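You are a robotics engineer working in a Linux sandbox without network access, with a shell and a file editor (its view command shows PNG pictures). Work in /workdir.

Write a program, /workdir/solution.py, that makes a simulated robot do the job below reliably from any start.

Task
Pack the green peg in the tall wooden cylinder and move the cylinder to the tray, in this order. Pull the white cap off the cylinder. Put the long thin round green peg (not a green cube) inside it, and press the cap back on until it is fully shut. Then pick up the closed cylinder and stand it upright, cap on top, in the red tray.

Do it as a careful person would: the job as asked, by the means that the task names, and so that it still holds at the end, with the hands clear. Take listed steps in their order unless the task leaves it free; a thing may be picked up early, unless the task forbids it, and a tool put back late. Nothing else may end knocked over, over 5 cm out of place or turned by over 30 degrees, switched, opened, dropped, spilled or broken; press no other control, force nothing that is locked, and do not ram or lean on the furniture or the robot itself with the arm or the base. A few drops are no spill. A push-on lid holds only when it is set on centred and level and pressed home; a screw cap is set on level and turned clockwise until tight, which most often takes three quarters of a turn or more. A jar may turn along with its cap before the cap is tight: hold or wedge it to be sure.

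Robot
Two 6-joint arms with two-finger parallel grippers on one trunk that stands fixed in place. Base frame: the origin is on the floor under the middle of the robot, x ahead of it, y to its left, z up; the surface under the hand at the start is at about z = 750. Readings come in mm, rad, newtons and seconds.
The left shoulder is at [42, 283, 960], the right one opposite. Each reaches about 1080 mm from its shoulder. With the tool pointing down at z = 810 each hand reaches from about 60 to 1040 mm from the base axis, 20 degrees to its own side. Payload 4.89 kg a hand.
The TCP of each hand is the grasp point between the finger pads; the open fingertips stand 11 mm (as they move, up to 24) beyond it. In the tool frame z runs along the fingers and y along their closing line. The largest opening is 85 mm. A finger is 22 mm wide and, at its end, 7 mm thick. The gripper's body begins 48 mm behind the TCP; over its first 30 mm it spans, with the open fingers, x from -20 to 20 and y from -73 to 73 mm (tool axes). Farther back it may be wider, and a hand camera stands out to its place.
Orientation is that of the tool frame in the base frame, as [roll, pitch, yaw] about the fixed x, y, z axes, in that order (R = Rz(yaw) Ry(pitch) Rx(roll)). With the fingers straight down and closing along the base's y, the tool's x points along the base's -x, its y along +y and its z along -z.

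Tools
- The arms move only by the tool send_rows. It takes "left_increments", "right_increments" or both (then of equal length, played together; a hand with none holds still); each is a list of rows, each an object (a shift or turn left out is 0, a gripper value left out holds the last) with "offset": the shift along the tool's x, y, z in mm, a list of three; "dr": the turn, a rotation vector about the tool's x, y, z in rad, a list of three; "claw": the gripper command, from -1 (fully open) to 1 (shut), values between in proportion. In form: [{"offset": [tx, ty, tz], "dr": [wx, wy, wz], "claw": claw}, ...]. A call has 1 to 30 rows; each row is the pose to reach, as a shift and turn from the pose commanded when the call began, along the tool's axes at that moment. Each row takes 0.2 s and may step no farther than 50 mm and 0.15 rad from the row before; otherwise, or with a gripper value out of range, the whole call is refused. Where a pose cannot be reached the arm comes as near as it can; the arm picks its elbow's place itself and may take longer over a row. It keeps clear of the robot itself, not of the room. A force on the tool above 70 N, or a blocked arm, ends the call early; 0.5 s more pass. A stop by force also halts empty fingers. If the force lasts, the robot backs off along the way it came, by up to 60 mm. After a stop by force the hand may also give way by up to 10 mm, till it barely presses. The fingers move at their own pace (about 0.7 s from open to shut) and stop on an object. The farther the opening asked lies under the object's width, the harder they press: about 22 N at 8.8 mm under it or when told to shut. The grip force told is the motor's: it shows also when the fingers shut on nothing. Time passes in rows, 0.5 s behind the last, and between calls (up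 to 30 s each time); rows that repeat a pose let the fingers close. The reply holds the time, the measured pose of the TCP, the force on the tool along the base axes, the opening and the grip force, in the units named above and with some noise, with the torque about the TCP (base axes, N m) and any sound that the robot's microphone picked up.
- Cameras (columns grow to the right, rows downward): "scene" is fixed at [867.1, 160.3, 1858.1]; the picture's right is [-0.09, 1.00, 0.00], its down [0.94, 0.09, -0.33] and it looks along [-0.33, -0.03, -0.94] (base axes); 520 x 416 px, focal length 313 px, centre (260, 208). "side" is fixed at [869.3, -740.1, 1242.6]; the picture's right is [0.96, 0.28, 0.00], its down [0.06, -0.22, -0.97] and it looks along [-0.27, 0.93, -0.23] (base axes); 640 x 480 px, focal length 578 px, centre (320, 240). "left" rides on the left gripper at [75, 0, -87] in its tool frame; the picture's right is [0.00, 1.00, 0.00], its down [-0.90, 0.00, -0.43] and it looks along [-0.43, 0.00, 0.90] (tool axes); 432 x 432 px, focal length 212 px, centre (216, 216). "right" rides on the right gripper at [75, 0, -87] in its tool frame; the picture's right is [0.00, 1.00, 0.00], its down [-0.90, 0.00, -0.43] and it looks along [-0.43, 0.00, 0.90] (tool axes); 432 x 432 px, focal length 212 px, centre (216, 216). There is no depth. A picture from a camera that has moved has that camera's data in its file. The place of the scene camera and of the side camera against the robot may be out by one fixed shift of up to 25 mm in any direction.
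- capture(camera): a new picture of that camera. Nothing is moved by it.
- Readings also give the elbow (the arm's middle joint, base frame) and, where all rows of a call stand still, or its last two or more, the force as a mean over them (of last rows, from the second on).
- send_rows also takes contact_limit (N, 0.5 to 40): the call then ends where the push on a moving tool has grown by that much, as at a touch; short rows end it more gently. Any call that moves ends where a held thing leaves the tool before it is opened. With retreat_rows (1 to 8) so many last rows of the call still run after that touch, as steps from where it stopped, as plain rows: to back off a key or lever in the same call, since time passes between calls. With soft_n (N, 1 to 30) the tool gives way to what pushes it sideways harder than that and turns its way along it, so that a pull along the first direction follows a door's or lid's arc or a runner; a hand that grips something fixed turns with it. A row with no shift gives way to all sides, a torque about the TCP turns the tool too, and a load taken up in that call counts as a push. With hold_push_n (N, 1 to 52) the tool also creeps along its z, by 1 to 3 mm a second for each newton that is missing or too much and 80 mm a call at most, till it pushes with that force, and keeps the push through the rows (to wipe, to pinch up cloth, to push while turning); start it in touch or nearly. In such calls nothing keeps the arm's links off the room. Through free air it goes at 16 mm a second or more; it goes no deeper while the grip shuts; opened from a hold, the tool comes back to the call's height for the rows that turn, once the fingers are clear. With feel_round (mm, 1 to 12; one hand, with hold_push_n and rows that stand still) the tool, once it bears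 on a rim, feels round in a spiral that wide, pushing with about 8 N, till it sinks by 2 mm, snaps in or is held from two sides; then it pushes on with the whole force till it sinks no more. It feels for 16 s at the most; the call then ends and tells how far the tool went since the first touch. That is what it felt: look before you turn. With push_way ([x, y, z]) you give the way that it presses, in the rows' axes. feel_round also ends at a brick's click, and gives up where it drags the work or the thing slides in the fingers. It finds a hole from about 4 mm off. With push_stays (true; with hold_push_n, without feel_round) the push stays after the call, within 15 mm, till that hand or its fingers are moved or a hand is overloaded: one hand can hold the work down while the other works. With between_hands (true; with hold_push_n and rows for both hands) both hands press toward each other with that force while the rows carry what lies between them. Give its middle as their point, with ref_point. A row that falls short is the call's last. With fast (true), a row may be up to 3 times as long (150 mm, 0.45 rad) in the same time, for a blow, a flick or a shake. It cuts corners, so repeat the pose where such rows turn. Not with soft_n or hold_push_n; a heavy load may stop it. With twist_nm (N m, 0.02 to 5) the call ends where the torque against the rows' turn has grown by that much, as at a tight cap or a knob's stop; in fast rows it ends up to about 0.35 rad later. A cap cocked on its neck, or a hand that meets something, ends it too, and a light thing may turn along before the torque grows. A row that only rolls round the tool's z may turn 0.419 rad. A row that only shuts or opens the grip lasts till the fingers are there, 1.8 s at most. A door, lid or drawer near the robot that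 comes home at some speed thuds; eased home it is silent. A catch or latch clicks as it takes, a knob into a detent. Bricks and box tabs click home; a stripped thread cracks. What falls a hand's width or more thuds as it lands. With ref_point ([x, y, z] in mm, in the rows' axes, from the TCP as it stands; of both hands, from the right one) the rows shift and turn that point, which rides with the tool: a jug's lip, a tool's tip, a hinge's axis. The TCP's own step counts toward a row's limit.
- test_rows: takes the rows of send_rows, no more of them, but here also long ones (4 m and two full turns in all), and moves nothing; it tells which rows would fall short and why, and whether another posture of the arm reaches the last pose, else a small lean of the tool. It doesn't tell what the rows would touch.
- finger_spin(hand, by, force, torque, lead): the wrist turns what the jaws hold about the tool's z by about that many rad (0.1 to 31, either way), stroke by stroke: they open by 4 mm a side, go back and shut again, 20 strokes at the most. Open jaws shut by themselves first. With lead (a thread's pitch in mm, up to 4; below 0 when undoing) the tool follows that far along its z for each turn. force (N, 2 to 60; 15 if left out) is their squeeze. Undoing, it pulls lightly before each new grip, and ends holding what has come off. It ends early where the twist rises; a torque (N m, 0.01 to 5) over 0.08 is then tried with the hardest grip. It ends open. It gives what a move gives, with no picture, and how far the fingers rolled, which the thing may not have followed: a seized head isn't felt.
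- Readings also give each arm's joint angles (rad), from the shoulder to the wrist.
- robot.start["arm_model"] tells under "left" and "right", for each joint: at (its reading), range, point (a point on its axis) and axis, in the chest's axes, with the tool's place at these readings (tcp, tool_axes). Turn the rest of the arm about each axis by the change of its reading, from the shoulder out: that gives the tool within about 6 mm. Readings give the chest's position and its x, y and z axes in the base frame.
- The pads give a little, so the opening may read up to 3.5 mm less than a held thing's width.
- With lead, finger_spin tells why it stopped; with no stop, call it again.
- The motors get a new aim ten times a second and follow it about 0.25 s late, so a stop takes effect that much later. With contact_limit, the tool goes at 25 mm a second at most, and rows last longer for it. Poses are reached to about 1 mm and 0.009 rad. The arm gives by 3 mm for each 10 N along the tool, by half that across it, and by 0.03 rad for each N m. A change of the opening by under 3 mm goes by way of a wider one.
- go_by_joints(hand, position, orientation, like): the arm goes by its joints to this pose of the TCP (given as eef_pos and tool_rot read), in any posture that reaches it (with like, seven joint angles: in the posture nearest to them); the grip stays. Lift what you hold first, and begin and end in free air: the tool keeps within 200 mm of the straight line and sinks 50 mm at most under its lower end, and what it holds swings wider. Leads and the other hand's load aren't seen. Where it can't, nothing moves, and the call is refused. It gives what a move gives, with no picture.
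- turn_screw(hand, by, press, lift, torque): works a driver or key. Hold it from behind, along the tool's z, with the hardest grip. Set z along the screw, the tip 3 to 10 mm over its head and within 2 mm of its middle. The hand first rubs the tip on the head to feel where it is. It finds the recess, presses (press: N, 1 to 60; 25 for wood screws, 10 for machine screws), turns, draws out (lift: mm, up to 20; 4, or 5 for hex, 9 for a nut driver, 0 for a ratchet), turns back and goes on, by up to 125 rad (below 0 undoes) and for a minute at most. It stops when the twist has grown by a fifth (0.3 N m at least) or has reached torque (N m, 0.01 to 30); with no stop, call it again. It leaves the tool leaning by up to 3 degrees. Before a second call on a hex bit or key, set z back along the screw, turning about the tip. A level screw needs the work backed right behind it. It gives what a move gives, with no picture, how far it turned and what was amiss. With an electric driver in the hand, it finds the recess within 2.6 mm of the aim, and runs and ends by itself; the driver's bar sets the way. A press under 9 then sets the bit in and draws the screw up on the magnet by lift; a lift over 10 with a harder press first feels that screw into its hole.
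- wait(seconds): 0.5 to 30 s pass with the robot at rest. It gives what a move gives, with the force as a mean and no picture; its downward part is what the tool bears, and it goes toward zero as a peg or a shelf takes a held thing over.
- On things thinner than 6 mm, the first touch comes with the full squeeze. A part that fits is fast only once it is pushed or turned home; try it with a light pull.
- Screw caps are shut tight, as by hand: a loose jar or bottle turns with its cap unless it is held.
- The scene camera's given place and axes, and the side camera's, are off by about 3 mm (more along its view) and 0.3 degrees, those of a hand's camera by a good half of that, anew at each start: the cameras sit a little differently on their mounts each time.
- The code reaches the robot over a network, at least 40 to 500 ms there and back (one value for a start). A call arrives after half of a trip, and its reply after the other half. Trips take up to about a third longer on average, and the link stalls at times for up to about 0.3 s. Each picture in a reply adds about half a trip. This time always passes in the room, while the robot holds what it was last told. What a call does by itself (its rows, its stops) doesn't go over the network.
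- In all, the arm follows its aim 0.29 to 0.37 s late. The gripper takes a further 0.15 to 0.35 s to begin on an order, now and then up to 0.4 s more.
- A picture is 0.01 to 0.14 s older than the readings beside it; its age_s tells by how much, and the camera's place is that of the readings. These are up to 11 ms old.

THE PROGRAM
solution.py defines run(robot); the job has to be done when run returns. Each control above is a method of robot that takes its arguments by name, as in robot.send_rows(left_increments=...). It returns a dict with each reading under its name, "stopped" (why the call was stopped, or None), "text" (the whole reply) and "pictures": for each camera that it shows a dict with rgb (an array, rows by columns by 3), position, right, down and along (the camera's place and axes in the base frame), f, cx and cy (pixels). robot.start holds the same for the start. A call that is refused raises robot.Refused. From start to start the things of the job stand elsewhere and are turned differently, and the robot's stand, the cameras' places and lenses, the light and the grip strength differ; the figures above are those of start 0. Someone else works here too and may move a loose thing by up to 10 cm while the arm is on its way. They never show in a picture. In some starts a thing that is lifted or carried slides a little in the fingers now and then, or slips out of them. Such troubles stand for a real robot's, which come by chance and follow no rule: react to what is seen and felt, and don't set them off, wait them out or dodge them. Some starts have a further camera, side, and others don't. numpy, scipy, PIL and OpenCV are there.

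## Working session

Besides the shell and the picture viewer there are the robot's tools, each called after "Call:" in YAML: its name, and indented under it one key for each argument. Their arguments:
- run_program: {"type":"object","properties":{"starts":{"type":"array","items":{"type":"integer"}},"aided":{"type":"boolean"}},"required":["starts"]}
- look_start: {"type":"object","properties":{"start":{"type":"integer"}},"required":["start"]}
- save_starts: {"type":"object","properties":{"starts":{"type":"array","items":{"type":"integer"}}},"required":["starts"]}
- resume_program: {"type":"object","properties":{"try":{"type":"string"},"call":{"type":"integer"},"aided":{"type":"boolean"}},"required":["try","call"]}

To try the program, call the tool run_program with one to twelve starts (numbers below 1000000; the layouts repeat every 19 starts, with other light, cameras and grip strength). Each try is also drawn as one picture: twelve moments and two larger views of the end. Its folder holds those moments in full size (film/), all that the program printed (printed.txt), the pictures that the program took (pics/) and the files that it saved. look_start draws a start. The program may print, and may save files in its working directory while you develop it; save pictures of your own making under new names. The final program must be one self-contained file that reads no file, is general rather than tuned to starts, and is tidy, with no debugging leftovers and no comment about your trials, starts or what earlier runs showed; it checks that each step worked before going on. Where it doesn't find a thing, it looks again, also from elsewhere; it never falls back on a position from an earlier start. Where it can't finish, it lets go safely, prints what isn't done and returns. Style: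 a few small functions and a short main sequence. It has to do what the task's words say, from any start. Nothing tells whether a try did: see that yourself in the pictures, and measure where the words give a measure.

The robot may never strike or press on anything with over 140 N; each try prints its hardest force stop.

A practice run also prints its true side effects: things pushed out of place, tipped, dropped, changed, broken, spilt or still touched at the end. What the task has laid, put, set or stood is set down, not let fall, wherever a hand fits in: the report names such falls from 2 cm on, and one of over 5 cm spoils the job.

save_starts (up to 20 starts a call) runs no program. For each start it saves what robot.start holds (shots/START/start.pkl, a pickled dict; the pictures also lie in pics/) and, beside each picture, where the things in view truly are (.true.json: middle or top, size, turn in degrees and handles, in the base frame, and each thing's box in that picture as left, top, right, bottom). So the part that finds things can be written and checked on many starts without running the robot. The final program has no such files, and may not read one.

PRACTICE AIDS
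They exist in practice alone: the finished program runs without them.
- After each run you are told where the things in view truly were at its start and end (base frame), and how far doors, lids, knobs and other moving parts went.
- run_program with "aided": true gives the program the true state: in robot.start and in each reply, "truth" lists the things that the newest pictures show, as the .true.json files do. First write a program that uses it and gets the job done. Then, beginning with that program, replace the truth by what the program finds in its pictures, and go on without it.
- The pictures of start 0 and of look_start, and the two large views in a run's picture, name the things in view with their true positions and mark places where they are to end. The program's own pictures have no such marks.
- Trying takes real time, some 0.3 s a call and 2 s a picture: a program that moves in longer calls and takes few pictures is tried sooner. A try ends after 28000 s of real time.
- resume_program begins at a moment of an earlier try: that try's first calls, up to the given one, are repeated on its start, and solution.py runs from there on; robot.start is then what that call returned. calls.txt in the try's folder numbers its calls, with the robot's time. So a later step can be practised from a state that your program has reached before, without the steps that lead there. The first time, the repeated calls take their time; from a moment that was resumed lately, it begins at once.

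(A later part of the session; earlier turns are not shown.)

Call:
run_program:
  starts: [50,51,52,53,54,55,56,57,58,59,60,61]
  aided: true

```text
start 50: the program ran to its end; ended at 219 s after 142 calls; force stops 0; side effects: none; picture: runs/012_start50/film.png
truly, at the start (base frame, mm): wooden cylinder middle [893.0, 161.0, 868.0], turned 126.0 degrees; thin peg middle [574.0, 21.0, 758.0], turned -87.0 degrees; tray red top [692.0, 96.0, 754.0], turned 90.0 degrees; cube middle [640.0, 303.0, 787.0], turned 148.0 degrees; glue bottle middle [620.0, 411.0, 774.0], turned -88.0 degrees; cube middle [603.0, 320.0, 762.0], turned 132.0 degrees; cube middle [472.0, 293.0, 762.0], turned 147.0 degrees; white cylinder cap middle [893.0, 161.0, 977.0], turned 126.0 degrees
truly, at the end (base frame, mm): wooden cylinder middle [694.0, 95.0, 872.0], turned 113.0 degrees; thin peg middle [692.0, 95.0, 797.0], turned -83.0 degrees; tray red top [692.0, 96.0, 754.0], turned 90.0 degrees; white cylinder cap middle [693.0, 95.0, 981.0], turned 111.0 degrees; bottle cap middle [523.0, 94.0, 778.0], turned -129.0 degrees; hazelnut drink bottle middle [464.0, 143.0, 779.0], turned -129.0 degrees; cube middle [567.0, 106.0, 762.0], turned 96.0 degrees; cube middle [489.0, 242.0, 762.0], turned 148.0 degrees; cube middle [494.0, 30.0, 762.0], turned 141.0 degrees; cube middle [397.0, 107.0, 762.0], turned 130.0 degrees; cube middle [472.0, 293.0, 762.0], turned 147.0 degrees; cube middle [640.0, 303.0, 787.0], turned 148.0 degrees; cube middle [394.0, 272.0, 762.0], turned 132.0 degrees; cube middle [347.0, 66.0, 762.0], turned 145.0 degrees; cube middle [603.0, -21.0, 762.0], turned 107.0 degrees; sorting tray middle [692.0, 96.0, 764.0], turned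 90.0 degrees
Done: the closed tube stands in the tray with the peg inside.

start 51: the program ran to its end; ended at 286 s after 150 calls; force stops 0; side effects: none; picture: runs/012_start51/film.png
truly, at the start (base frame, mm): wooden cylinder middle [999.0, 64.0, 868.0], turned -65.0 degrees; thin peg middle [574.0, -78.0, 758.0], turned -87.0 degrees; tray red top [660.0, 30.0, 754.0], turned 90.0 degrees; toy rolling pin middle [476.0, 367.0, 770.0], turned -21.0 degrees; rolling pin handle middle [476.0, 367.0, 770.0], turned to 0.0 degrees (shut 0.0, open 360.0)
truly, at the end (base frame, mm): wooden cylinder middle [660.0, 31.0, 872.0], turned -73.0 degrees; thin peg middle [668.0, 27.0, 797.0], turned 14.0 degrees; tray red top [660.0, 30.0, 754.0], turned 90.0 degrees; white cylinder cap middle [660.0, 31.0, 981.0], turned -73.0 degrees; hazelnut drink bottle middle [464.0, 43.0, 779.0], turned -129.0 degrees; cube middle [489.0, 142.0, 762.0], turned 148.0 degrees; bottle cap middle [523.0, -6.0, 778.0], turned -129.0 degrees; cube middle [472.0, 193.0, 762.0], turned 147.0 degrees; cube middle [394.0, 172.0, 762.0], turned 132.0 degrees; cube middle [567.0, 6.0, 762.0], turned 96.0 degrees; cube middle [397.0, 7.0, 762.0], turned 130.0 degrees; cube middle [640.0, 203.0, 787.0], turned 148.0 degrees; cube middle [603.0, 221.0, 762.0], turned 132.0 degrees; cube middle [494.0, -70.0, 762.0], turned 141.0 degrees; cube middle [641.0, 201.0, 762.0], turned 103.0 degrees; cube middle [347.0, -34.0, 762.0], turned 145.0 degrees
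truly, parts that move: rolling pin handle turns from 0 (shut) to 360 (open) degrees: 0 at the start, 0 to 0 on the way, 0 at the end
Setback: the peg has moved.
Done: the closed tube stands in the tray with the peg inside.

start 52: the program ran to its end; ended at 356 s after 209 calls; force stops 0; side effects: tray red was pushed out of place; picture: runs/012_start52/film.png
truly, at the start (base frame, mm): wooden cylinder middle [700.0, -53.0, 868.0], turned -74.0 degrees; thin peg middle [574.0, -29.0, 758.0], turned -87.0 degrees; tray red top [660.0, 80.0, 754.0], turned 90.0 degrees; white cylinder cap middle [700.0, -53.0, 977.0], turned -74.0 degrees
truly, at the end (base frame, mm): wooden cylinder middle [576.0, -174.0, 872.0], turned -87.0 degrees; thin peg middle [572.0, -175.0, 797.0], turned -3.0 degrees; tray red top [574.0, -176.0, 754.0], turned 45.0 degrees; white cylinder cap middle [576.0, -174.0, 981.0], turned -88.0 degrees; cube middle [426.0, -125.0, 762.0], turned 123.0 degrees; cube middle [494.0, -20.0, 762.0], turned 141.0 degrees; cube middle [367.0, -106.0, 762.0], turned 117.0 degrees; bottle cap middle [523.0, 44.0, 778.0], turned -129.0 degrees; cube middle [347.0, 16.0, 762.0], turned 145.0 degrees; cube middle [397.0, 57.0, 762.0], turned 130.0 degrees; hazelnut drink bottle middle [464.0, 93.0, 779.0], turned -129.0 degrees; cube middle [603.0, -71.0, 762.0], turned 107.0 degrees; cube middle [567.0, 56.0, 762.0], turned 96.0 degrees; sorting tray middle [574.0, -176.0, 764.0], turned 45.0 degrees; cube middle [662.0, -137.0, 762.0], turned 139.0 degrees; cube middle [489.0, 192.0, 762.0], turned 148.0 degrees
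Setback: the peg has moved.
Setback: the peg does not go into the tube.
Done: the closed tube stands in the tray with the peg inside.

start 53: the program ran to its end; ended at 283 s after 145 calls; force stops 0; side effects: none; picture: runs/012_start53/film.png
truly, at the start (base frame, mm): wooden cylinder middle [959.0, 27.0, 868.0], turned -164.0 degrees; thin peg middle [574.0, -79.0, 758.0], turned -87.0 degrees; tray red top [660.0, 30.0, 754.0], turned 90.0 degrees
truly, at the end (base frame, mm): wooden cylinder middle [655.0, 33.0, 872.0], turned -173.0 degrees; thin peg middle [661.0, 39.0, 797.0], turned -68.0 degrees; tray red top [660.0, 30.0, 754.0], turned 90.0 degrees; white cylinder cap middle [655.0, 33.0, 981.0], turned -179.0 degrees; hazelnut drink bottle middle [464.0, 43.0, 779.0], turned -129.0 degrees; cube middle [489.0, 142.0, 762.0], turned 148.0 degrees; bottle cap middle [523.0, -6.0, 778.0], turned -129.0 degrees; cube middle [472.0, 193.0, 762.0], turned 147.0 degrees; cube middle [394.0, 172.0, 762.0], turned 132.0 degrees; cube middle [567.0, 6.0, 762.0], turned 96.0 degrees; cube middle [397.0, 7.0, 762.0], turned 130.0 degrees; cube middle [640.0, 203.0, 787.0], turned 148.0 degrees; cube middle [603.0, 220.0, 762.0], turned 132.0 degrees; cube middle [494.0, -70.0, 762.0], turned 141.0 degrees; cube middle [641.0, 201.0, 762.0], turned 103.0 degrees; cube middle [347.0, -34.0, 762.0], turned 145.0 degrees
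Done: the closed tube stands in the tray with the peg inside.

start 54: the program ran to its end; ended at 221 s after 145 calls; force stops 0; side effects: none; picture: runs/012_start54/film.png
truly, at the start (base frame, mm): wooden cylinder middle [946.0, 99.0, 868.0], turned 56.0 degrees; thin peg middle [574.0, -79.0, 758.0], turned -87.0 degrees; tray red top [660.0, 30.0, 754.0], turned 90.0 degrees
truly, at the end (base frame, mm): wooden cylinder middle [654.0, 30.0, 872.0], turned 47.0 degrees; thin peg middle [653.0, 28.0, 797.0], turned -87.0 degrees; tray red top [660.0, 30.0, 754.0], turned 90.0 degrees; white cylinder cap middle [654.0, 30.0, 981.0], turned 47.0 degrees; hazelnut drink bottle middle [464.0, 43.0, 779.0], turned -129.0 degrees; cube middle [489.0, 142.0, 762.0], turned 148.0 degrees; bottle cap middle [523.0, -6.0, 778.0], turned -129.0 degrees; cube middle [472.0, 193.0, 762.0], turned 147.0 degrees; cube middle [394.0, 172.0, 762.0], turned 132.0 degrees; cube middle [567.0, 6.0, 762.0], turned 96.0 degrees; cube middle [397.0, 7.0, 762.0], turned 130.0 degrees; cube middle [640.0, 203.0, 787.0], turned 148.0 degrees; cube middle [494.0, -70.0, 762.0], turned 141.0 degrees; cube middle [603.0, 220.0, 762.0], turned 132.0 degrees; cube middle [641.0, 201.0, 762.0], turned 103.0 degrees; cube middle [347.0, -34.0, 762.0], turned 145.0 degrees
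Done: the closed tube stands in the tray with the peg inside.

start 55: the program ran to its end; ended at 230 s after 144 calls; force stops 0; side effects: none; picture: runs/012_start55/film.png
truly, at the start (base frame, mm): wooden cylinder middle [860.0, 75.0, 868.0], turned 178.0 degrees; thin peg middle [524.0, -29.0, 758.0], turned -87.0 degrees; tray red top [610.0, 80.0, 754.0], turned 90.0 degrees
truly, at the end (base frame, mm): wooden cylinder middle [612.0, 81.0, 872.0], turned 170.0 degrees; thin peg middle [607.0, 81.0, 797.0], turned -67.0 degrees; tray red top [610.0, 80.0, 754.0], turned 90.0 degrees; white cylinder cap middle [612.0, 81.0, 981.0], turned 170.0 degrees; hazelnut drink bottle middle [414.0, 93.0, 779.0], turned -129.0 degrees; bottle cap middle [473.0, 44.0, 778.0], turned -129.0 degrees; cube middle [439.0, 192.0, 762.0], turned 148.0 degrees; cube middle [422.0, 243.0, 762.0], turned 147.0 degrees; cube middle [517.0, 56.0, 762.0], turned 96.0 degrees; cube middle [347.0, 57.0, 762.0], turned 130.0 degrees; cube middle [344.0, 222.0, 762.0], turned 132.0 degrees; cube middle [590.0, 253.0, 787.0], turned 148.0 degrees; cube middle [444.0, -20.0, 762.0], turned 141.0 degrees; cube middle [553.0, 270.0, 762.0], turned 132.0 degrees; cube middle [297.0, 16.0, 762.0], turned 145.0 degrees; cube middle [591.0, 251.0, 762.0], turned 103.0 degrees
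Done: the closed tube stands in the tray with the peg inside.

start 56: the program ran to its end; ended at 244 s after 148 calls; force stops 0; side effects: none; picture: runs/012_start56/film.png
truly, at the start (base frame, mm): wooden cylinder middle [966.0, 185.0, 868.0], turned -11.0 degrees; thin peg middle [574.0, 22.0, 758.0], turned -87.0 degrees; tray red top [660.0, 130.0, 754.0], turned 90.0 degrees; hazelnut drink bottle middle [464.0, 143.0, 779.0], turned -129.0 degrees; cube middle [489.0, 242.0, 762.0], turned 148.0 degrees; cube middle [639.0, 303.0, 787.0], turned 148.0 degrees; cube middle [472.0, 293.0, 762.0], turned 147.0 degrees
truly, at the end (base frame, mm): wooden cylinder middle [662.0, 132.0, 872.0], turned -17.0 degrees; thin peg middle [661.0, 133.0, 797.0], turned -85.0 degrees; tray red top [659.0, 131.0, 754.0], turned 90.0 degrees; white cylinder cap middle [662.0, 132.0, 981.0], turned -16.0 degrees; hazelnut drink bottle middle [464.0, 143.0, 779.0], turned -129.0 degrees; bottle cap middle [523.0, 94.0, 778.0], turned -129.0 degrees; cube middle [489.0, 242.0, 762.0], turned 148.0 degrees; cube middle [397.0, 107.0, 762.0], turned 130.0 degrees; cube middle [567.0, 106.0, 762.0], turned 96.0 degrees; cube middle [472.0, 293.0, 762.0], turned 147.0 degrees; cube middle [394.0, 272.0, 762.0], turned 132.0 degrees; cube middle [494.0, 30.0, 762.0], turned 141.0 degrees; cube middle [639.0, 303.0, 787.0], turned 148.0 degrees; cube middle [347.0, 66.0, 762.0], turned 145.0 degrees; cube middle [603.0, 321.0, 762.0], turned 132.0 degrees; sorting tray middle [659.0, 131.0, 764.0], turned 90.0 degrees
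Done: the closed tube stands in the tray with the peg inside.

start 57: the program ran to its end; ended at 227 s after 146 calls; force stops 0; side effects: none; picture: runs/012_start57/film.png
truly, at the start (base frame, mm): wooden cylinder middle [968.0, 99.0, 868.0], turned -57.0 degrees; thin peg middle [524.0, -28.0, 758.0], turned -87.0 degrees; tray red top [610.0, 80.0, 754.0], turned 90.0 degrees; cube middle [590.0, 253.0, 787.0], turned 148.0 degrees; glue bottle middle [570.0, 361.0, 774.0], turned -88.0 degrees; cube middle [553.0, 271.0, 762.0], turned 132.0 degrees; bottle cap middle [800.0, 521.0, 907.0], turned 65.0 degrees; cube middle [591.0, 251.0, 762.0], turned 103.0 degrees; nozzle cap middle [667.0, 364.0, 773.0], turned -88.0 degrees; cube middle [560.0, 469.0, 787.0], turned 113.0 degrees
truly, at the end (base frame, mm): wooden cylinder middle [611.0, 84.0, 872.0], turned -69.0 degrees; thin peg middle [612.0, 86.0, 797.0], turned -45.0 degrees; tray red top [610.0, 80.0, 754.0], turned 90.0 degrees; white cylinder cap middle [611.0, 84.0, 981.0], turned -67.0 degrees; hazelnut drink bottle middle [414.0, 93.0, 779.0], turned -129.0 degrees; bottle cap middle [473.0, 44.0, 778.0], turned -129.0 degrees; cube middle [439.0, 192.0, 762.0], turned 148.0 degrees; cube middle [422.0, 243.0, 762.0], turned 147.0 degrees; cube middle [517.0, 56.0, 762.0], turned 96.0 degrees; cube middle [344.0, 222.0, 762.0], turned 132.0 degrees; cube middle [347.0, 57.0, 762.0], turned 130.0 degrees; cube middle [590.0, 253.0, 787.0], turned 148.0 degrees; cube middle [444.0, -20.0, 762.0], turned 141.0 degrees; cube middle [553.0, 271.0, 762.0], turned 132.0 degrees; cube middle [591.0, 251.0, 762.0], turned 103.0 degrees; sorting tray middle [610.0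, 80.0, 764.0], turned 90.0 degrees
Done: the closed tube stands in the tray with the peg inside.

start 58: the program ran to its end; ended at 274 s after 157 calls; force stops 0; side effects: none; picture: runs/012_start58/film.png
truly, at the start (base frame, mm): wooden cylinder middle [1022.0, 94.0, 868.0], turned 133.0 degrees; thin peg middle [574.0, -29.0, 758.0], turned -87.0 degrees; tray red top [660.0, 80.0, 754.0], turned 90.0 degrees
truly, at the end (base frame, mm): wooden cylinder middle [666.0, 87.0, 872.0], turned 129.0 degrees; thin peg middle [666.0, 80.0, 797.0], turned -25.0 degrees; tray red top [660.0, 83.0, 754.0], turned 89.0 degrees; white cylinder cap middle [666.0, 87.0, 981.0], turned 128.0 degrees; hazelnut drink bottle middle [464.0, 93.0, 779.0], turned -129.0 degrees; bottle cap middle [523.0, 44.0, 778.0], turned -129.0 degrees; cube middle [489.0, 192.0, 762.0], turned 148.0 degrees; cube middle [472.0, 243.0, 762.0], turned 147.0 degrees; cube middle [567.0, 56.0, 762.0], turned 96.0 degrees; cube middle [394.0, 222.0, 762.0], turned 132.0 degrees; cube middle [397.0, 57.0, 762.0], turned 130.0 degrees; cube middle [640.0, 253.0, 787.0], turned 148.0 degrees; cube middle [494.0, -20.0, 762.0], turned 141.0 degrees; cube middle [603.0, 270.0, 762.0], turned 132.0 degrees; cube middle [641.0, 251.0, 762.0], turned 103.0 degrees; sorting tray middle [660.0, 83.0, 764.0], turned 89.0 degrees
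Setback: the peg has moved.
Done: the closed tube stands in the tray with the peg inside.

start 59: the program ran to its end; ended at 191 s after 116 calls; force stops 0; side effects: none; picture: runs/012_start59/film.png
truly, at the start (base frame, mm): wooden cylinder middle [739.0, -57.0, 868.0], turned 25.0 degrees; thin peg middle [624.0, -29.0, 758.0], turned -87.0 degrees; tray red top [710.0, 80.0, 754.0], turned 90.0 degrees; white cylinder cap middle [739.0, -57.0, 977.0], turned 25.0 degrees
truly, at the end (base frame, mm): wooden cylinder middle [708.0, 80.0, 872.0], turned 34.0 degrees; thin peg middle [715.0, 87.0, 797.0], turned -83.0 degrees; tray red top [710.0, 80.0, 754.0], turned 90.0 degrees; white cylinder cap middle [708.0, 80.0, 981.0], turned 33.0 degrees; hazelnut drink bottle middle [514.0, 93.0, 779.0], turned -129.0 degrees; bottle cap middle [573.0, 44.0, 778.0], turned -129.0 degrees; cube middle [539.0, 192.0, 762.0], turned 148.0 degrees; cube middle [522.0, 243.0, 762.0], turned 147.0 degrees; cube middle [617.0, 56.0, 762.0], turned 96.0 degrees; cube middle [447.0, 57.0, 762.0], turned 130.0 degrees; cube middle [444.0, 222.0, 762.0], turned 132.0 degrees; cube middle [690.0, 253.0, 787.0], turned 148.0 degrees; cube middle [544.0, -20.0, 762.0], turned 141.0 degrees; cube middle [653.0, 270.0, 762.0], turned 132.0 degrees; cube middle [397.0, 16.0, 762.0], turned 145.0 degrees; sorting tray middle [710.0, 80.0, 764.0], turned 90.0 degrees
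Done: the closed tube stands in the tray with the peg inside.

start 60: the program ran to its end; ended at 230 s after 151 calls; force stops 0; side effects: none; picture: runs/012_start60/film.png
truly, at the start (base frame, mm): wooden cylinder middle [802.0, 74.0, 868.0], turned -142.0 degrees; thin peg middle [524.0, -29.0, 758.0], turned -87.0 degrees; tray red top [625.0, 61.0, 754.0], turned -93.0 degrees; white cylinder cap middle [802.0, 74.0, 977.0], turned -142.0 degrees; cube middle [590.0, 253.0, 787.0], turned 148.0 degrees; cube middle [553.0, 270.0, 762.0], turned 132.0 degrees
truly, at the end (base frame, mm): wooden cylinder middle [625.0, 61.0, 872.0], turned -148.0 degrees; thin peg middle [625.0, 64.0, 797.0], turned -75.0 degrees; tray red top [625.0, 61.0, 754.0], turned -93.0 degrees; white cylinder cap middle [625.0, 61.0, 981.0], turned -149.0 degrees; hazelnut drink bottle middle [414.0, 93.0, 779.0], turned -129.0 degrees; bottle cap middle [473.0, 44.0, 778.0], turned -129.0 degrees; cube middle [439.0, 192.0, 762.0], turned 148.0 degrees; cube middle [517.0, 56.0, 762.0], turned 96.0 degrees; cube middle [422.0, 243.0, 762.0], turned 147.0 degrees; cube middle [347.0, 57.0, 762.0], turned 130.0 degrees; cube middle [590.0, 253.0, 787.0], turned 148.0 degrees; cube middle [344.0, 222.0, 762.0], turned 132.0 degrees; cube middle [444.0, -20.0, 762.0], turned 141.0 degrees; cube middle [553.0, 270.0, 762.0], turned 132.0 degrees; cube middle [591.0, 251.0, 762.0], turned 103.0 degrees; cube middle [297.0, 16.0, 762.0], turned 145.0 degrees
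Done: the closed tube stands in the tray with the peg inside.

start 61: the program ran to its end; ended at 265 s after 162 calls; force stops 0; side effects: none; picture: runs/012_start61/film.png
truly, at the start (base frame, mm): wooden cylinder middle [977.0, 176.0, 868.0], turned 162.0 degrees; thin peg middle [574.0, -29.0, 758.0], turned -87.0 degrees; tray red top [660.0, 80.0, 754.0], turned 90.0 degrees
truly, at the end (base frame, mm): wooden cylinder middle [654.0, 78.0, 872.0], turned 161.0 degrees; thin peg middle [660.0, 75.0, 797.0], turned 102.0 degrees; tray red top [660.0, 80.0, 754.0], turned 90.0 degrees; white cylinder cap middle [654.0, 78.0, 981.0], turned 163.0 degrees; hazelnut drink bottle middle [464.0, 93.0, 779.0], turned -129.0 degrees; bottle cap middle [523.0, 44.0, 778.0], turned -129.0 degrees; cube middle [489.0, 192.0, 762.0], turned 148.0 degrees; cube middle [472.0, 243.0, 762.0], turned 147.0 degrees; cube middle [397.0, 57.0, 762.0], turned 130.0 degrees; cube middle [567.0, 56.0, 762.0], turned 96.0 degrees; cube middle [394.0, 222.0, 762.0], turned 132.0 degrees; cube middle [640.0, 253.0, 787.0], turned 148.0 degrees; cube middle [494.0, -20.0, 762.0], turned 141.0 degrees; cube middle [347.0, 16.0, 762.0], turned 145.0 degrees; cube middle [603.0, 270.0, 762.0], turned 132.0 degrees; cube middle [641.0, 251.0, 762.0], turned 103.0 degrees
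Setback: the peg has moved.
Done: the closed tube stands in the tray with the peg inside.
```

```bash
cd /workdir/dev; python3 ev.py 012 | grep -v "first touch" | cut -c1-190; grep -n "" ../runs/012_start52/log.txt | sed -n '/pick_peg\/check_peg/,$p' | cut -c1-165 | head -120
```

```text
start50 tube-tray [  2.  -1. 118.] peg [ -2.   0. -75.] cap [ -1.   0. 109.] t 218.6
     peg-tcp [16. -9. -2.] tilt 0 peg-tube [0. 0.]
start51 tube-tray [  0.   1. 118.] peg [  8.  -4. -75.] cap [  0.   0. 109.] t 286.0
     #64 put_peg_in/pick_peg/move MOVED thin p by [51.  8.  0.] to [625. -70. 758.] tilt 90 hand [572. -77. 836.]->[574. -77. 816.]
        Setback: the peg has moved.
     peg-tcp [ 14. -10.  18.] tilt 1 peg-tube [-2.  1.]
start52 tube-tray [  3.   2. 118.] peg [ -4.   0. -75.] cap [ -1.   1. 109.] t 355.8
     #41 pick_peg/travel/move MOVED thin p by [35.  9.  0.] to [609. -20. 758.] tilt 90 hand [ 574.  -29. 1090.]->[572. -31. 835.]
        Setback: the peg has moved.
     #103 put_peg_in/pick_peg/set_opening MOVED tray r by [-11. -11.   0.] to [649.  69. 754.] tilt None hand [636. -13. 776.]->[637. -13. 778.]
     #104 travel/rise/move MOVED tray r by [  2.   2. 301.] to [ 651.   71. 1055.] tilt None hand [637. -13. 778.]->[ 639.  -11. 1089.]
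     #105 look_at/travel/move MOVED tray r by [ -34. -131.   36.] to [ 617.  -60. 1091.] tilt None hand [ 639.  -11. 1089.]->[ 536.  -96. 1090.]
     #107 look_from/travel/move MOVED tray r by [-135.  333.  109.] to [ 482.  273. 1200.] tilt None hand [ 536.  -96. 1090.]->[ 441.  196. 1218.]
     #109 put_peg_in/approach_tube/move MOVED tray r by [ 181. -368. -133.] to [ 663.  -95. 1067.] tilt None hand [ 441.  196. 1218.]->[ 590. -137. 1038.]
     #111 put_peg_in/approach_tube/move MOVED tray r by [ 43. -27.  -2.] to [ 706. -122. 1065.] tilt None hand [ 590. -137. 1038.]->[ 633. -164. 1036.]
     #113 put_peg_in/approach_tube/move MOVED tray r by [-3.  2. 39.] to [ 703. -120. 1104.] tilt None hand [ 633. -164. 1036.]->[ 630. -162. 1075.]
     #114 put_peg_in/approach_tube/move MOVED tray r by [ 54. -46.  -1.] to [ 757. -166. 1103.] tilt None hand [ 630. -162. 1075.]->[ 684. -207. 1074.]
     peg-tcp [ 15. -12. -28.] tilt 0 peg-tube [-1.  1.]
     #116 achieves/put_peg_in/lower MOVED tray r by [  1.   0. -68.] to [ 757. -160. 1037.] tilt None hand [ 683. -202. 1076.]->[ 684. -202. 1007.]
        Setback: the peg does not go into the tube.
     #118 travel/rise/move MOVED tray r by [-1. -1. 84.] to [ 756. -161. 1121.] tilt None hand [ 684. -202. 1007.]->[ 683. -203. 1092.]
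     #119 lay_down/travel/move MOVED tray r by [-181.  -14.  -67.] to [ 575. -175. 1054.] tilt None hand [ 683. -203. 1092.]->[ 500. -208. 1088.]
     #120 lay_down/travel/move MOVED tray r by [  -5.    0. -249.] to [ 570. -175.  805.] tilt None hand [ 500. -208. 1088.]->[ 495. -209.  839.]
     #121 recover/lay_down/lower MOVED tray r by [  3.  -1. -51.] to [ 573. -176.  754.] tilt None hand [ 495. -209.  839.]->[ 497. -211.  778.]
     peg-tcp [ 15. -11.   7.] tilt 0 peg-tube [-3.  1.]
start53 tube-tray [ -5.   3. 118.] peg [  6.   6. -75.] cap [  1.   0. 109.] t 282.4
     peg-tcp [ 15. -11.   1.] tilt 0 peg-tube [2. 0.]
start54 tube-tray [ -5.   0. 118.] peg [ -2.  -1. -75.] cap [ -1.   0. 109.] t 221.2
     peg-tcp [ 13. -10.  -2.] tilt 0 peg-tube [ 0. -1.]
start55 tube-tray [  2.   0. 118.] peg [ -5.   1. -75.] cap [  0.   0. 109.] t 229.8
     peg-tcp [ 16. -10.  -5.] tilt 0 peg-tube [-4.  0.]
start56 tube-tray [  2.   1. 118.] peg [ -1.   2. -75.] cap [ -1.   1. 109.] t 244.0
     peg-tcp [ 16. -10.  -3.] tilt 0 peg-tube [-2.  1.]
start57 tube-tray [  2.   5. 118.] peg [  0.   1. -75.] cap [  0.   0. 109.] t 227.0
     peg-tcp [15. -9. -0.] tilt 1 peg-tube [1. 0.]
start58 tube-tray [  6.   4. 118.] peg [  0.  -7. -75.] cap [  0.   0. 109.] t 273.4
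     #65 pick_peg/travel/move MOVED thin p by [63.  6.  0.] to [637. -23. 758.] tilt 90 hand [ 578.  -26. 1089.]->[573. -27. 834.]
        Setback: the peg has moved.
     peg-tcp [ 16. -10.   8.] tilt 0 peg-tube [1. 1.]
start59 tube-tray [ -1.   1. 118.] peg [  6.   6. -75.] cap [  0.   0. 109.] t 191.3
     peg-tcp [16. -8. -3.] tilt 1 peg-tube [4. 1.]
start60 tube-tray [  0.   0. 118.] peg [  1.   3. -75.] cap [  0.   1. 109.] t 229.9
     #23 make_tube_handy/carry_tube/move SLIDE wooden rel -5 tilt 0
     #46 hold_tube_for_cap/grip_tube/set_opening SLIDE wooden rel -0 tilt 1
     #54 park_right/travel/move SLIDE white  rel 5 tilt 0
     peg-tcp [14. -9. -2.] tilt 0 peg-tube [0. 2.]
start61 tube-tray [ -6.  -2. 118.] peg [  6.  -3. -75.] cap [  0.   0. 109.] t 264.9
     #66 put_peg_in/pick_peg/move MOVED thin p by [-16.  26.   0.] to [558.  -3. 758.] tilt 90 hand [574. -29. 832.]->[575. -29. 818.]
        Setback: the peg has moved.
     peg-tcp [14. -8. -3.] tilt 1 peg-tube [-3.  2.]
     #149 stand_in_tray/carry_tube/move SLIDE wooden rel -73 tilt 1
63: 42        CAP left achieves/put_peg_in/pick_peg/check_peg/look
64:        = find_peg (array([612., -19.]), np.float64(0.22347659958145008))
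65:PRINT Setback: the peg has moved.
66: 43   70.9 r achieves/recover/park_right/travel/move 3 [ 520.1 -419.5 1089.8] F [ 0.2  0.  -0.1] w 52.9 35.9
67:        T white cylinder cap [ 523. -420. 1080.] 1 -48.0
68: 44   72.1 l achieves/put_peg_in/pick_peg/set_opening 2 [572.2 -30.6 834.8] F [ 0.2  0.3 -0.2] w 26.5 0.1
69: 45   74.7 l achieves/put_peg_in/pick_peg/look_at/travel/rise/move 9 [ 570.7  -32.7 1086.7] F [0.1 0.2 0.7] w 26.5 0.2
70:        T white cylinder cap [ 523. -420. 1080.] 0 -48.0
71: 46   76.8 l achieves/put_peg_in/pick_peg/look_at/travel/move 6 [ 531.8   -3.5 1094.1] F [-0.3  0.1 -0.3] w 26.5 0.0
72: 47        CAP left achieves/put_peg_in/pick_peg/look_at/look
73:        = find_peg (array([610.1, -19.5]), np.float64(0.21109333327625876))
74: 48   80.0 l achieves/put_peg_in/pick_peg/make_tube_handy/grip_tube/face_tube/sight_tube/look_at/travel/move 9 [ 522.5   37.8 1089.7] F [-0.1  0.2  0.2] w 26.5 0.
75: 49        CAP left achieves/put_peg_in/pick_peg/make_tube_handy/grip_tube/face_tube/sight_tube/look_at/look
76:        = find_tube [706. -60.]
77: 50   82.9 l achieves/put_peg_in/pick_peg/make_tube_handy/grip_tube/face_tube/approach_tube/move 8 [602.4  -8.1 910.4] F [ 0.3 -0.1 -0.1] w 26.5 0.1
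78: 51        CAP left achieves/put_peg_in/pick_peg/make_tube_handy/grip_tube/face_tube/check_tube/look
79:        = measure_tube [700.7 -52.6]
80: 52   85.3 l achieves/put_peg_in/pick_peg/make_tube_handy/grip_tube/set_opening 2 [602.4  -8.  909.3] F [ 0.  -0.2  0.1] w 85.3 0.1
81: 53   87.1 l achieves/put_peg_in/pick_peg/make_tube_handy/grip_tube/approach_tube/move 5 [627.1 -14.9 897.1] F [ 0.2 -0.2 -0.3] w 85.3 0.1
82: 54        CAP left achieves/put_peg_in/pick_peg/make_tube_handy/grip_tube/check_tube/look
83:        = measure_tube [699.4 -52.4]
84: 55   89.1 l achieves/put_peg_in/pick_peg/make_tube_handy/grip_tube/approach_tube/move 4 [654.5 -30.4 898.4] F [ 0.7 -0.3 -0.2] w 85.3 0.1
85: 56        CAP left achieves/put_peg_in/pick_peg/make_tube_handy/grip_tube/check_tube/look
86:        = measure_tube [698.4 -51.9]
87: 57   91.1 l achieves/put_peg_in/pick_peg/make_tube_handy/grip_tube/approach_tube/move 4 [673.7 -39.3 896.8] F [ 0.1  0.  -0.2] w 85.3 0.2
88: 58        CAP left achieves/put_peg_in/pick_peg/make_tube_handy/grip_tube/check_tube/look
89:        = measure_tube [697.7 -51.6]
90: 59   93.0 l achieves/put_peg_in/pick_peg/make_tube_handy/grip_tube/approach_tube/move 4 [695.1 -48.6 898.2] F [ 0.2 -0.2  0.1] w 85.3 0.1
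91: 60        CAP left achieves/put_peg_in/pick_peg/make_tube_handy/grip_tube/check_tube/look
92:        = measure_tube [697.4 -51.7]
93: 61   94.9 l achieves/put_peg_in/pick_peg/make_tube_handy/grip_tube/approach_tube/move 3 [695.2 -50.9 898.1] F [-0.  -0.1  0.1] w 85.3 0.0
94: 62   97.5 l achieves/put_peg_in/pick_peg/make_tube_handy/grip_tube/set_opening 2 [695.2 -50.8 898.2] F [-0.   0.2  0.1] w 51.3 36.1
95: 63        CAP left achieves/put_peg_in/pick_peg/make_tube_handy/grip_tube/check_tube/look
96:        = measure_tube [697.4 -51.7]
97: 64  100.3 l achieves/put_peg_in/pick_peg/make_tube_handy/carry_tube/move 8 [ 696.4  -50.9 1017.2] F [-0.1 -0.3 -0.9] w 51.3 36.6
98:        T wooden cylinder [701. -53. 987.] 0 -75.0
99: 65  103.0 l achieves/put_peg_in/pick_peg/make_tube_handy/carry_tube/approach_tube/move 9 [ 699.8 -210.4 1019.6] F [ 0.1 -0.1 -1.1] w 51.3 36.5
100:        T wooden cylinder [ 704. -214.  990.] 0 -83.0
101: 66  104.4 l achieves/put_peg_in/pick_peg/make_tube_handy/carry_tube/approach_tube/move 3 [ 697.5 -211.2 1018.1] F [ 0.1  0.  -1.1] w 51.3 35.9
102:        T wooden cylinder [ 702. -214.  988.] 0 -83.0
103: 67        CAP left achieves/put_peg_in/pick_peg/make_tube_handy/carry_tube/look
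104:        = measure_swing 2.7755575615628914e-16
105: 68  110.6 l achieves/put_peg_in/pick_peg/make_tube_handy/set_tube_down/lower 30 [ 695.9 -211.9  898.1] F [ 0.  -0.6  0. ] w 51.3 36.0 stopped in row 22 (left ha
106:        T wooden cylinder [ 700. -215.  868.] 0 -84.0
107: 69  112.5 l achieves/put_peg_in/pick_peg/make_tube_handy/release_tube/set_opening 2 [ 696.2 -210.9  898.2] F [-0.1 -0.1  0. ] w 85.3 0.0
108: 70  114.7 l achieves/put_peg_in/pick_peg/make_tube_handy/release_tube/move 7 [ 605.4 -146.1  897.2] F [-0.4 -0.   0.2] w 85.3 0.1
109: 71        CAP left achieves/put_peg_in/pick_peg/make_tube_handy/release_tube/check_tube/look
110:        = measure_tube [ 699.2 -213.9]
111: 72  117.4 l achieves/put_peg_in/pick_peg/travel/rise/move 8 [ 544.8 -104.2 1089.1] F [-0.1  0.3 -0.2] w 85.3 0.0
112: 73  120.8 l achieves/put_peg_in/pick_peg/travel/move 13 [ 611.   -18.5 1091.3] F [-0.4  0.4 -0.1] w 85.3 0.1
113: 74  123.5 l achieves/put_peg_in/pick_peg/travel/move 9 [613.2 -20.5 837.2] F [ 0.4 -0.1 -0.5] w 85.3 0.1
114: 75        CAP left achieves/put_peg_in/pick_peg/check_peg/look
115:        = find_peg (array([611. , -19.2]), np.float64(0.2140606772970955))
116: 76  125.5 l achieves/put_peg_in/pick_peg/move 3 [610.9 -19.4 816. ] F [ 0.1 -0.2 -0.8] w 85.3 0.2
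117: 77        CAP left achieves/put_peg_in/pick_peg/check_peg/look
118:        = find_peg (array([611.3, -19.3]), np.float64(0.21866894466834133))
119: 78  128.5 l achieves/put_peg_in/pick_peg/lower 9 [611.5 -18.5 788.8] F [0.1 0.  1.8] w 85.3 0.7 stopped in row 7 (left hand): the force on the tool changed by a
120: 79  129.9 l achieves/put_peg_in/pick_peg/move 3 [612.2 -18.7 816.5] F [-0.3  0.1  0.3] w 85.3 0.1
121: 80  131.2 l achieves/put_peg_in/pick_peg/move 3 [601.3 -20.1 815.6] F [-0.   0.   0.1] w 85.3 0.2
122: 81  132.7 l achieves/put_peg_in/pick_peg/move 3 [602.8 -21.9 815.5] F [-0.2 -0.3  0.1] w 85.3 0.0
123: 82        CAP left achieves/put_peg_in/pick_peg/check_peg/look
124:        = find_peg (array([612., -19.]), np.float64(0.20749621823664555))
125: 83  135.8 l achieves/put_peg_in/pick_peg/lower 9 [603.5 -23.1 785.9] F [-0.8  0.6  1.4] w 85.3 0.1 stopped in row 8 (left hand): the force on the tool changed b
126: 84  137.2 l achieves/put_peg_in/pick_peg/move 3 [602.3 -22.4 815.4] F [-0.1 -0.   0.2] w 85.3 0.0
127: 85  138.6 l achieves/put_peg_in/pick_peg/move 3 [594.3 -23.  817. ] F [-0.1  0.   0.2] w 85.3 0.0
128: 86  140.1 l achieves/put_peg_in/pick_peg/move 3 [595.2 -23.2 815.8] F [0.  0.2 0.1] w 85.3 0.0
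129: 87        CAP left achieves/put_peg_in/pick_peg/check_peg/look
130:        = find_peg (array([612., -19.]), np.float64(0.2140606939418523))
131: 88  143.1 l achieves/put_peg_in/pick_peg/lower 9 [594.9 -22.1 785.6] F [ 0.1 -0.8  0.7] w 85.3 0.1 stopped in row 7 (left hand): the force on the tool changed b
132: 89  144.5 l achieves/put_peg_in/pick_peg/move 3 [597.1 -22.9 813.9] F [-0.   0.1  0.4] w 85.3 0.1
133: 90  145.9 l achieves/put_peg_in/pick_peg/move 3 [620.4 -16.  817.5] F [0.5 0.1 0.4] w 85.3 0.1
134: 91  147.3 l achieves/put_peg_in/pick_peg/move 3 [620.8 -17.2 817.5] F [ 0.  -0.3  0.2] w 85.3 0.1
135: 92  148.7 l achieves/put_peg_in/pick_peg/move 3 [619.5 -17.9 816.4] F [-0.2 -0.2  0.1] w 85.3 0.0
136: 93        CAP left achieves/put_peg_in/pick_peg/check_peg/look
137:        = find_peg (array([611.4, -19. ]), np.float64(0.2140606772970955))
138: 94  151.6 l achieves/put_peg_in/pick_peg/lower 9 [619.8 -17.8 788.6] F [-0.2  0.   0.3] w 85.3 0.3 stopped in row 7 (left hand): the force on the tool changed b
139: 95  153.0 l achieves/put_peg_in/pick_peg/move 3 [618.7 -18.5 814.7] F [-0.2  0.   0.3] w 85.3 0.0
140: 96  154.4 l achieves/put_peg_in/pick_peg/move 3 [629.3 -15.  815.9] F [0.2 0.1 0.3] w 85.3 0.0
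141: 97        CAP left achieves/put_peg_in/pick_peg/check_peg/look
142:        = find_peg (array([611. , -19.2]), np.float64(0.21866894466834133))
143: 98  157.3 l achieves/put_peg_in/pick_peg/lower 9 [630.4 -15.9 788.7] F [-0.7 -0.1  0.5] w 85.3 0.4 stopped in row 7 (left hand): the force on the tool changed b
144: 99  158.7 l achieves/put_peg_in/pick_peg/move 3 [629.8 -15.6 815.7] F [0.1 0.1 0.4] w 85.3 0.0
145:100  160.1 l achieves/put_peg_in/pick_peg/move 3 [637.1 -12.7 815.7] F [ 0.   0.2 -0.2] w 85.3 0.1
146:101        CAP left achieves/put_peg_in/pick_peg/check_peg/look
147:        = find_peg (array([610.5, -19.3]), np.float64(0.21866896131309815))
148:102  163.6 l achieves/put_peg_in/pick_peg/lower 9 [636.2 -13.1 776.2] F [ 0.1 -0.3 -0.2] w 85.3 0.1
149:103  169.5 l achieves/put_peg_in/pick_peg/set_opening 2 [637.  -13.1 778. ] F [-0.1  0.   3.2] w 18.9 36.8
150:        T thin peg [609. -21. 758.] 91 104.0
151:        T tray red [649.  69. 754.] None 102.0
152:104  172.4 l achieves/put_peg_in/sight_tube/look_at/travel/rise/move 10 [ 639.3  -10.7 1089.2] F [-0.6  0.1  0.4] w 18.5 36.6
153:        T thin peg [ 611.  -18. 1070.] 91 104.0
154:        T tray red [ 651.   71. 1055.] None 102.0
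155:105  175.6 l achieves/put_peg_in/sight_tube/look_at/travel/move 12 [ 535.7  -96.5 1089.6] F [-0.5 -0.1 -0.2] w 18.5 37.0
156:        T thin peg [ 532.  -96. 1055.] 39 12.0
157:        T tray red [ 617.  -60. 1091.] None 48.0
158:106        CAP left achieves/put_peg_in/sight_tube/look_at/look
159:        = find_tube None
160:107  179.0 l achieves/put_peg_in/sight_tube/search/look_from/travel/move 11 [ 440.8  196.3 1217.9] F [-0.6  1.  -0.5] w 18.5 36.4
161:        T thin peg [ 423.  195. 1188.] 65 65.0
162:        T tray red [ 482.  273. 1200.] None 86.0
163:108        CAP left achieves/put_peg_in/sight_tube/search/look_from/look
164:        = find_tube [ 700. -222.]
165:109  182.9 l achieves/put_peg_in/approach_tube/move 13 [ 590.2 -136.6 1038.4] F [ 0.  -0.8 -0.3] w 18.5 36.6
166:        T thin peg [ 604. -149. 1010.] 1 7.0
167:        T tray red [ 663.  -95. 1067.] None 45.0
168:110        CAP left achieves/put_peg_in/check_tube/look
169:        = measure_tube [ 699.6 -214.1]
170:111  184.8 l achieves/put_peg_in/approach_tube/move 4 [ 632.9 -163.5 1035.8] F [ 1.  -0.5 -0.8] w 18.5 36.9
171:        T thin peg [ 647. -176. 1007.] 1 8.0
172:        T tray red [ 706. -122. 1065.] None 45.0
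173:112        CAP left achieves/put_peg_in/check_tube/look
174:        = measure_tube [ 698.1 -213.4]
175:113  186.8 l achieves/put_peg_in/approach_tube/move 4 [ 629.6 -161.5 1075.4] F [ 0.  -0.1 -0.6] w 18.5 36.7
176:        T thin peg [ 644. -174. 1046.] 1 8.0
177:        T tray red [ 703. -120. 1104.] None 45.0
178:114  188.8 l achieves/put_peg_in/approach_tube/move 6 [ 683.6 -207.3 1074.3] F [ 0.4 -0.5 -0.4] w 18.5 36.2
179:        T thin peg [ 698. -220. 1045.] 1 8.0
180:        T tray red [ 757. -166. 1103.] None 45.0
181:115  190.2 l achieves/put_peg_in/approach_tube/move 3 [ 683.2 -201.7 1076.3] F [-0.4  0.1 -0.7] w 18.5 36.5
182:        T thin peg [ 697. -214. 1047.] 1 8.0
```

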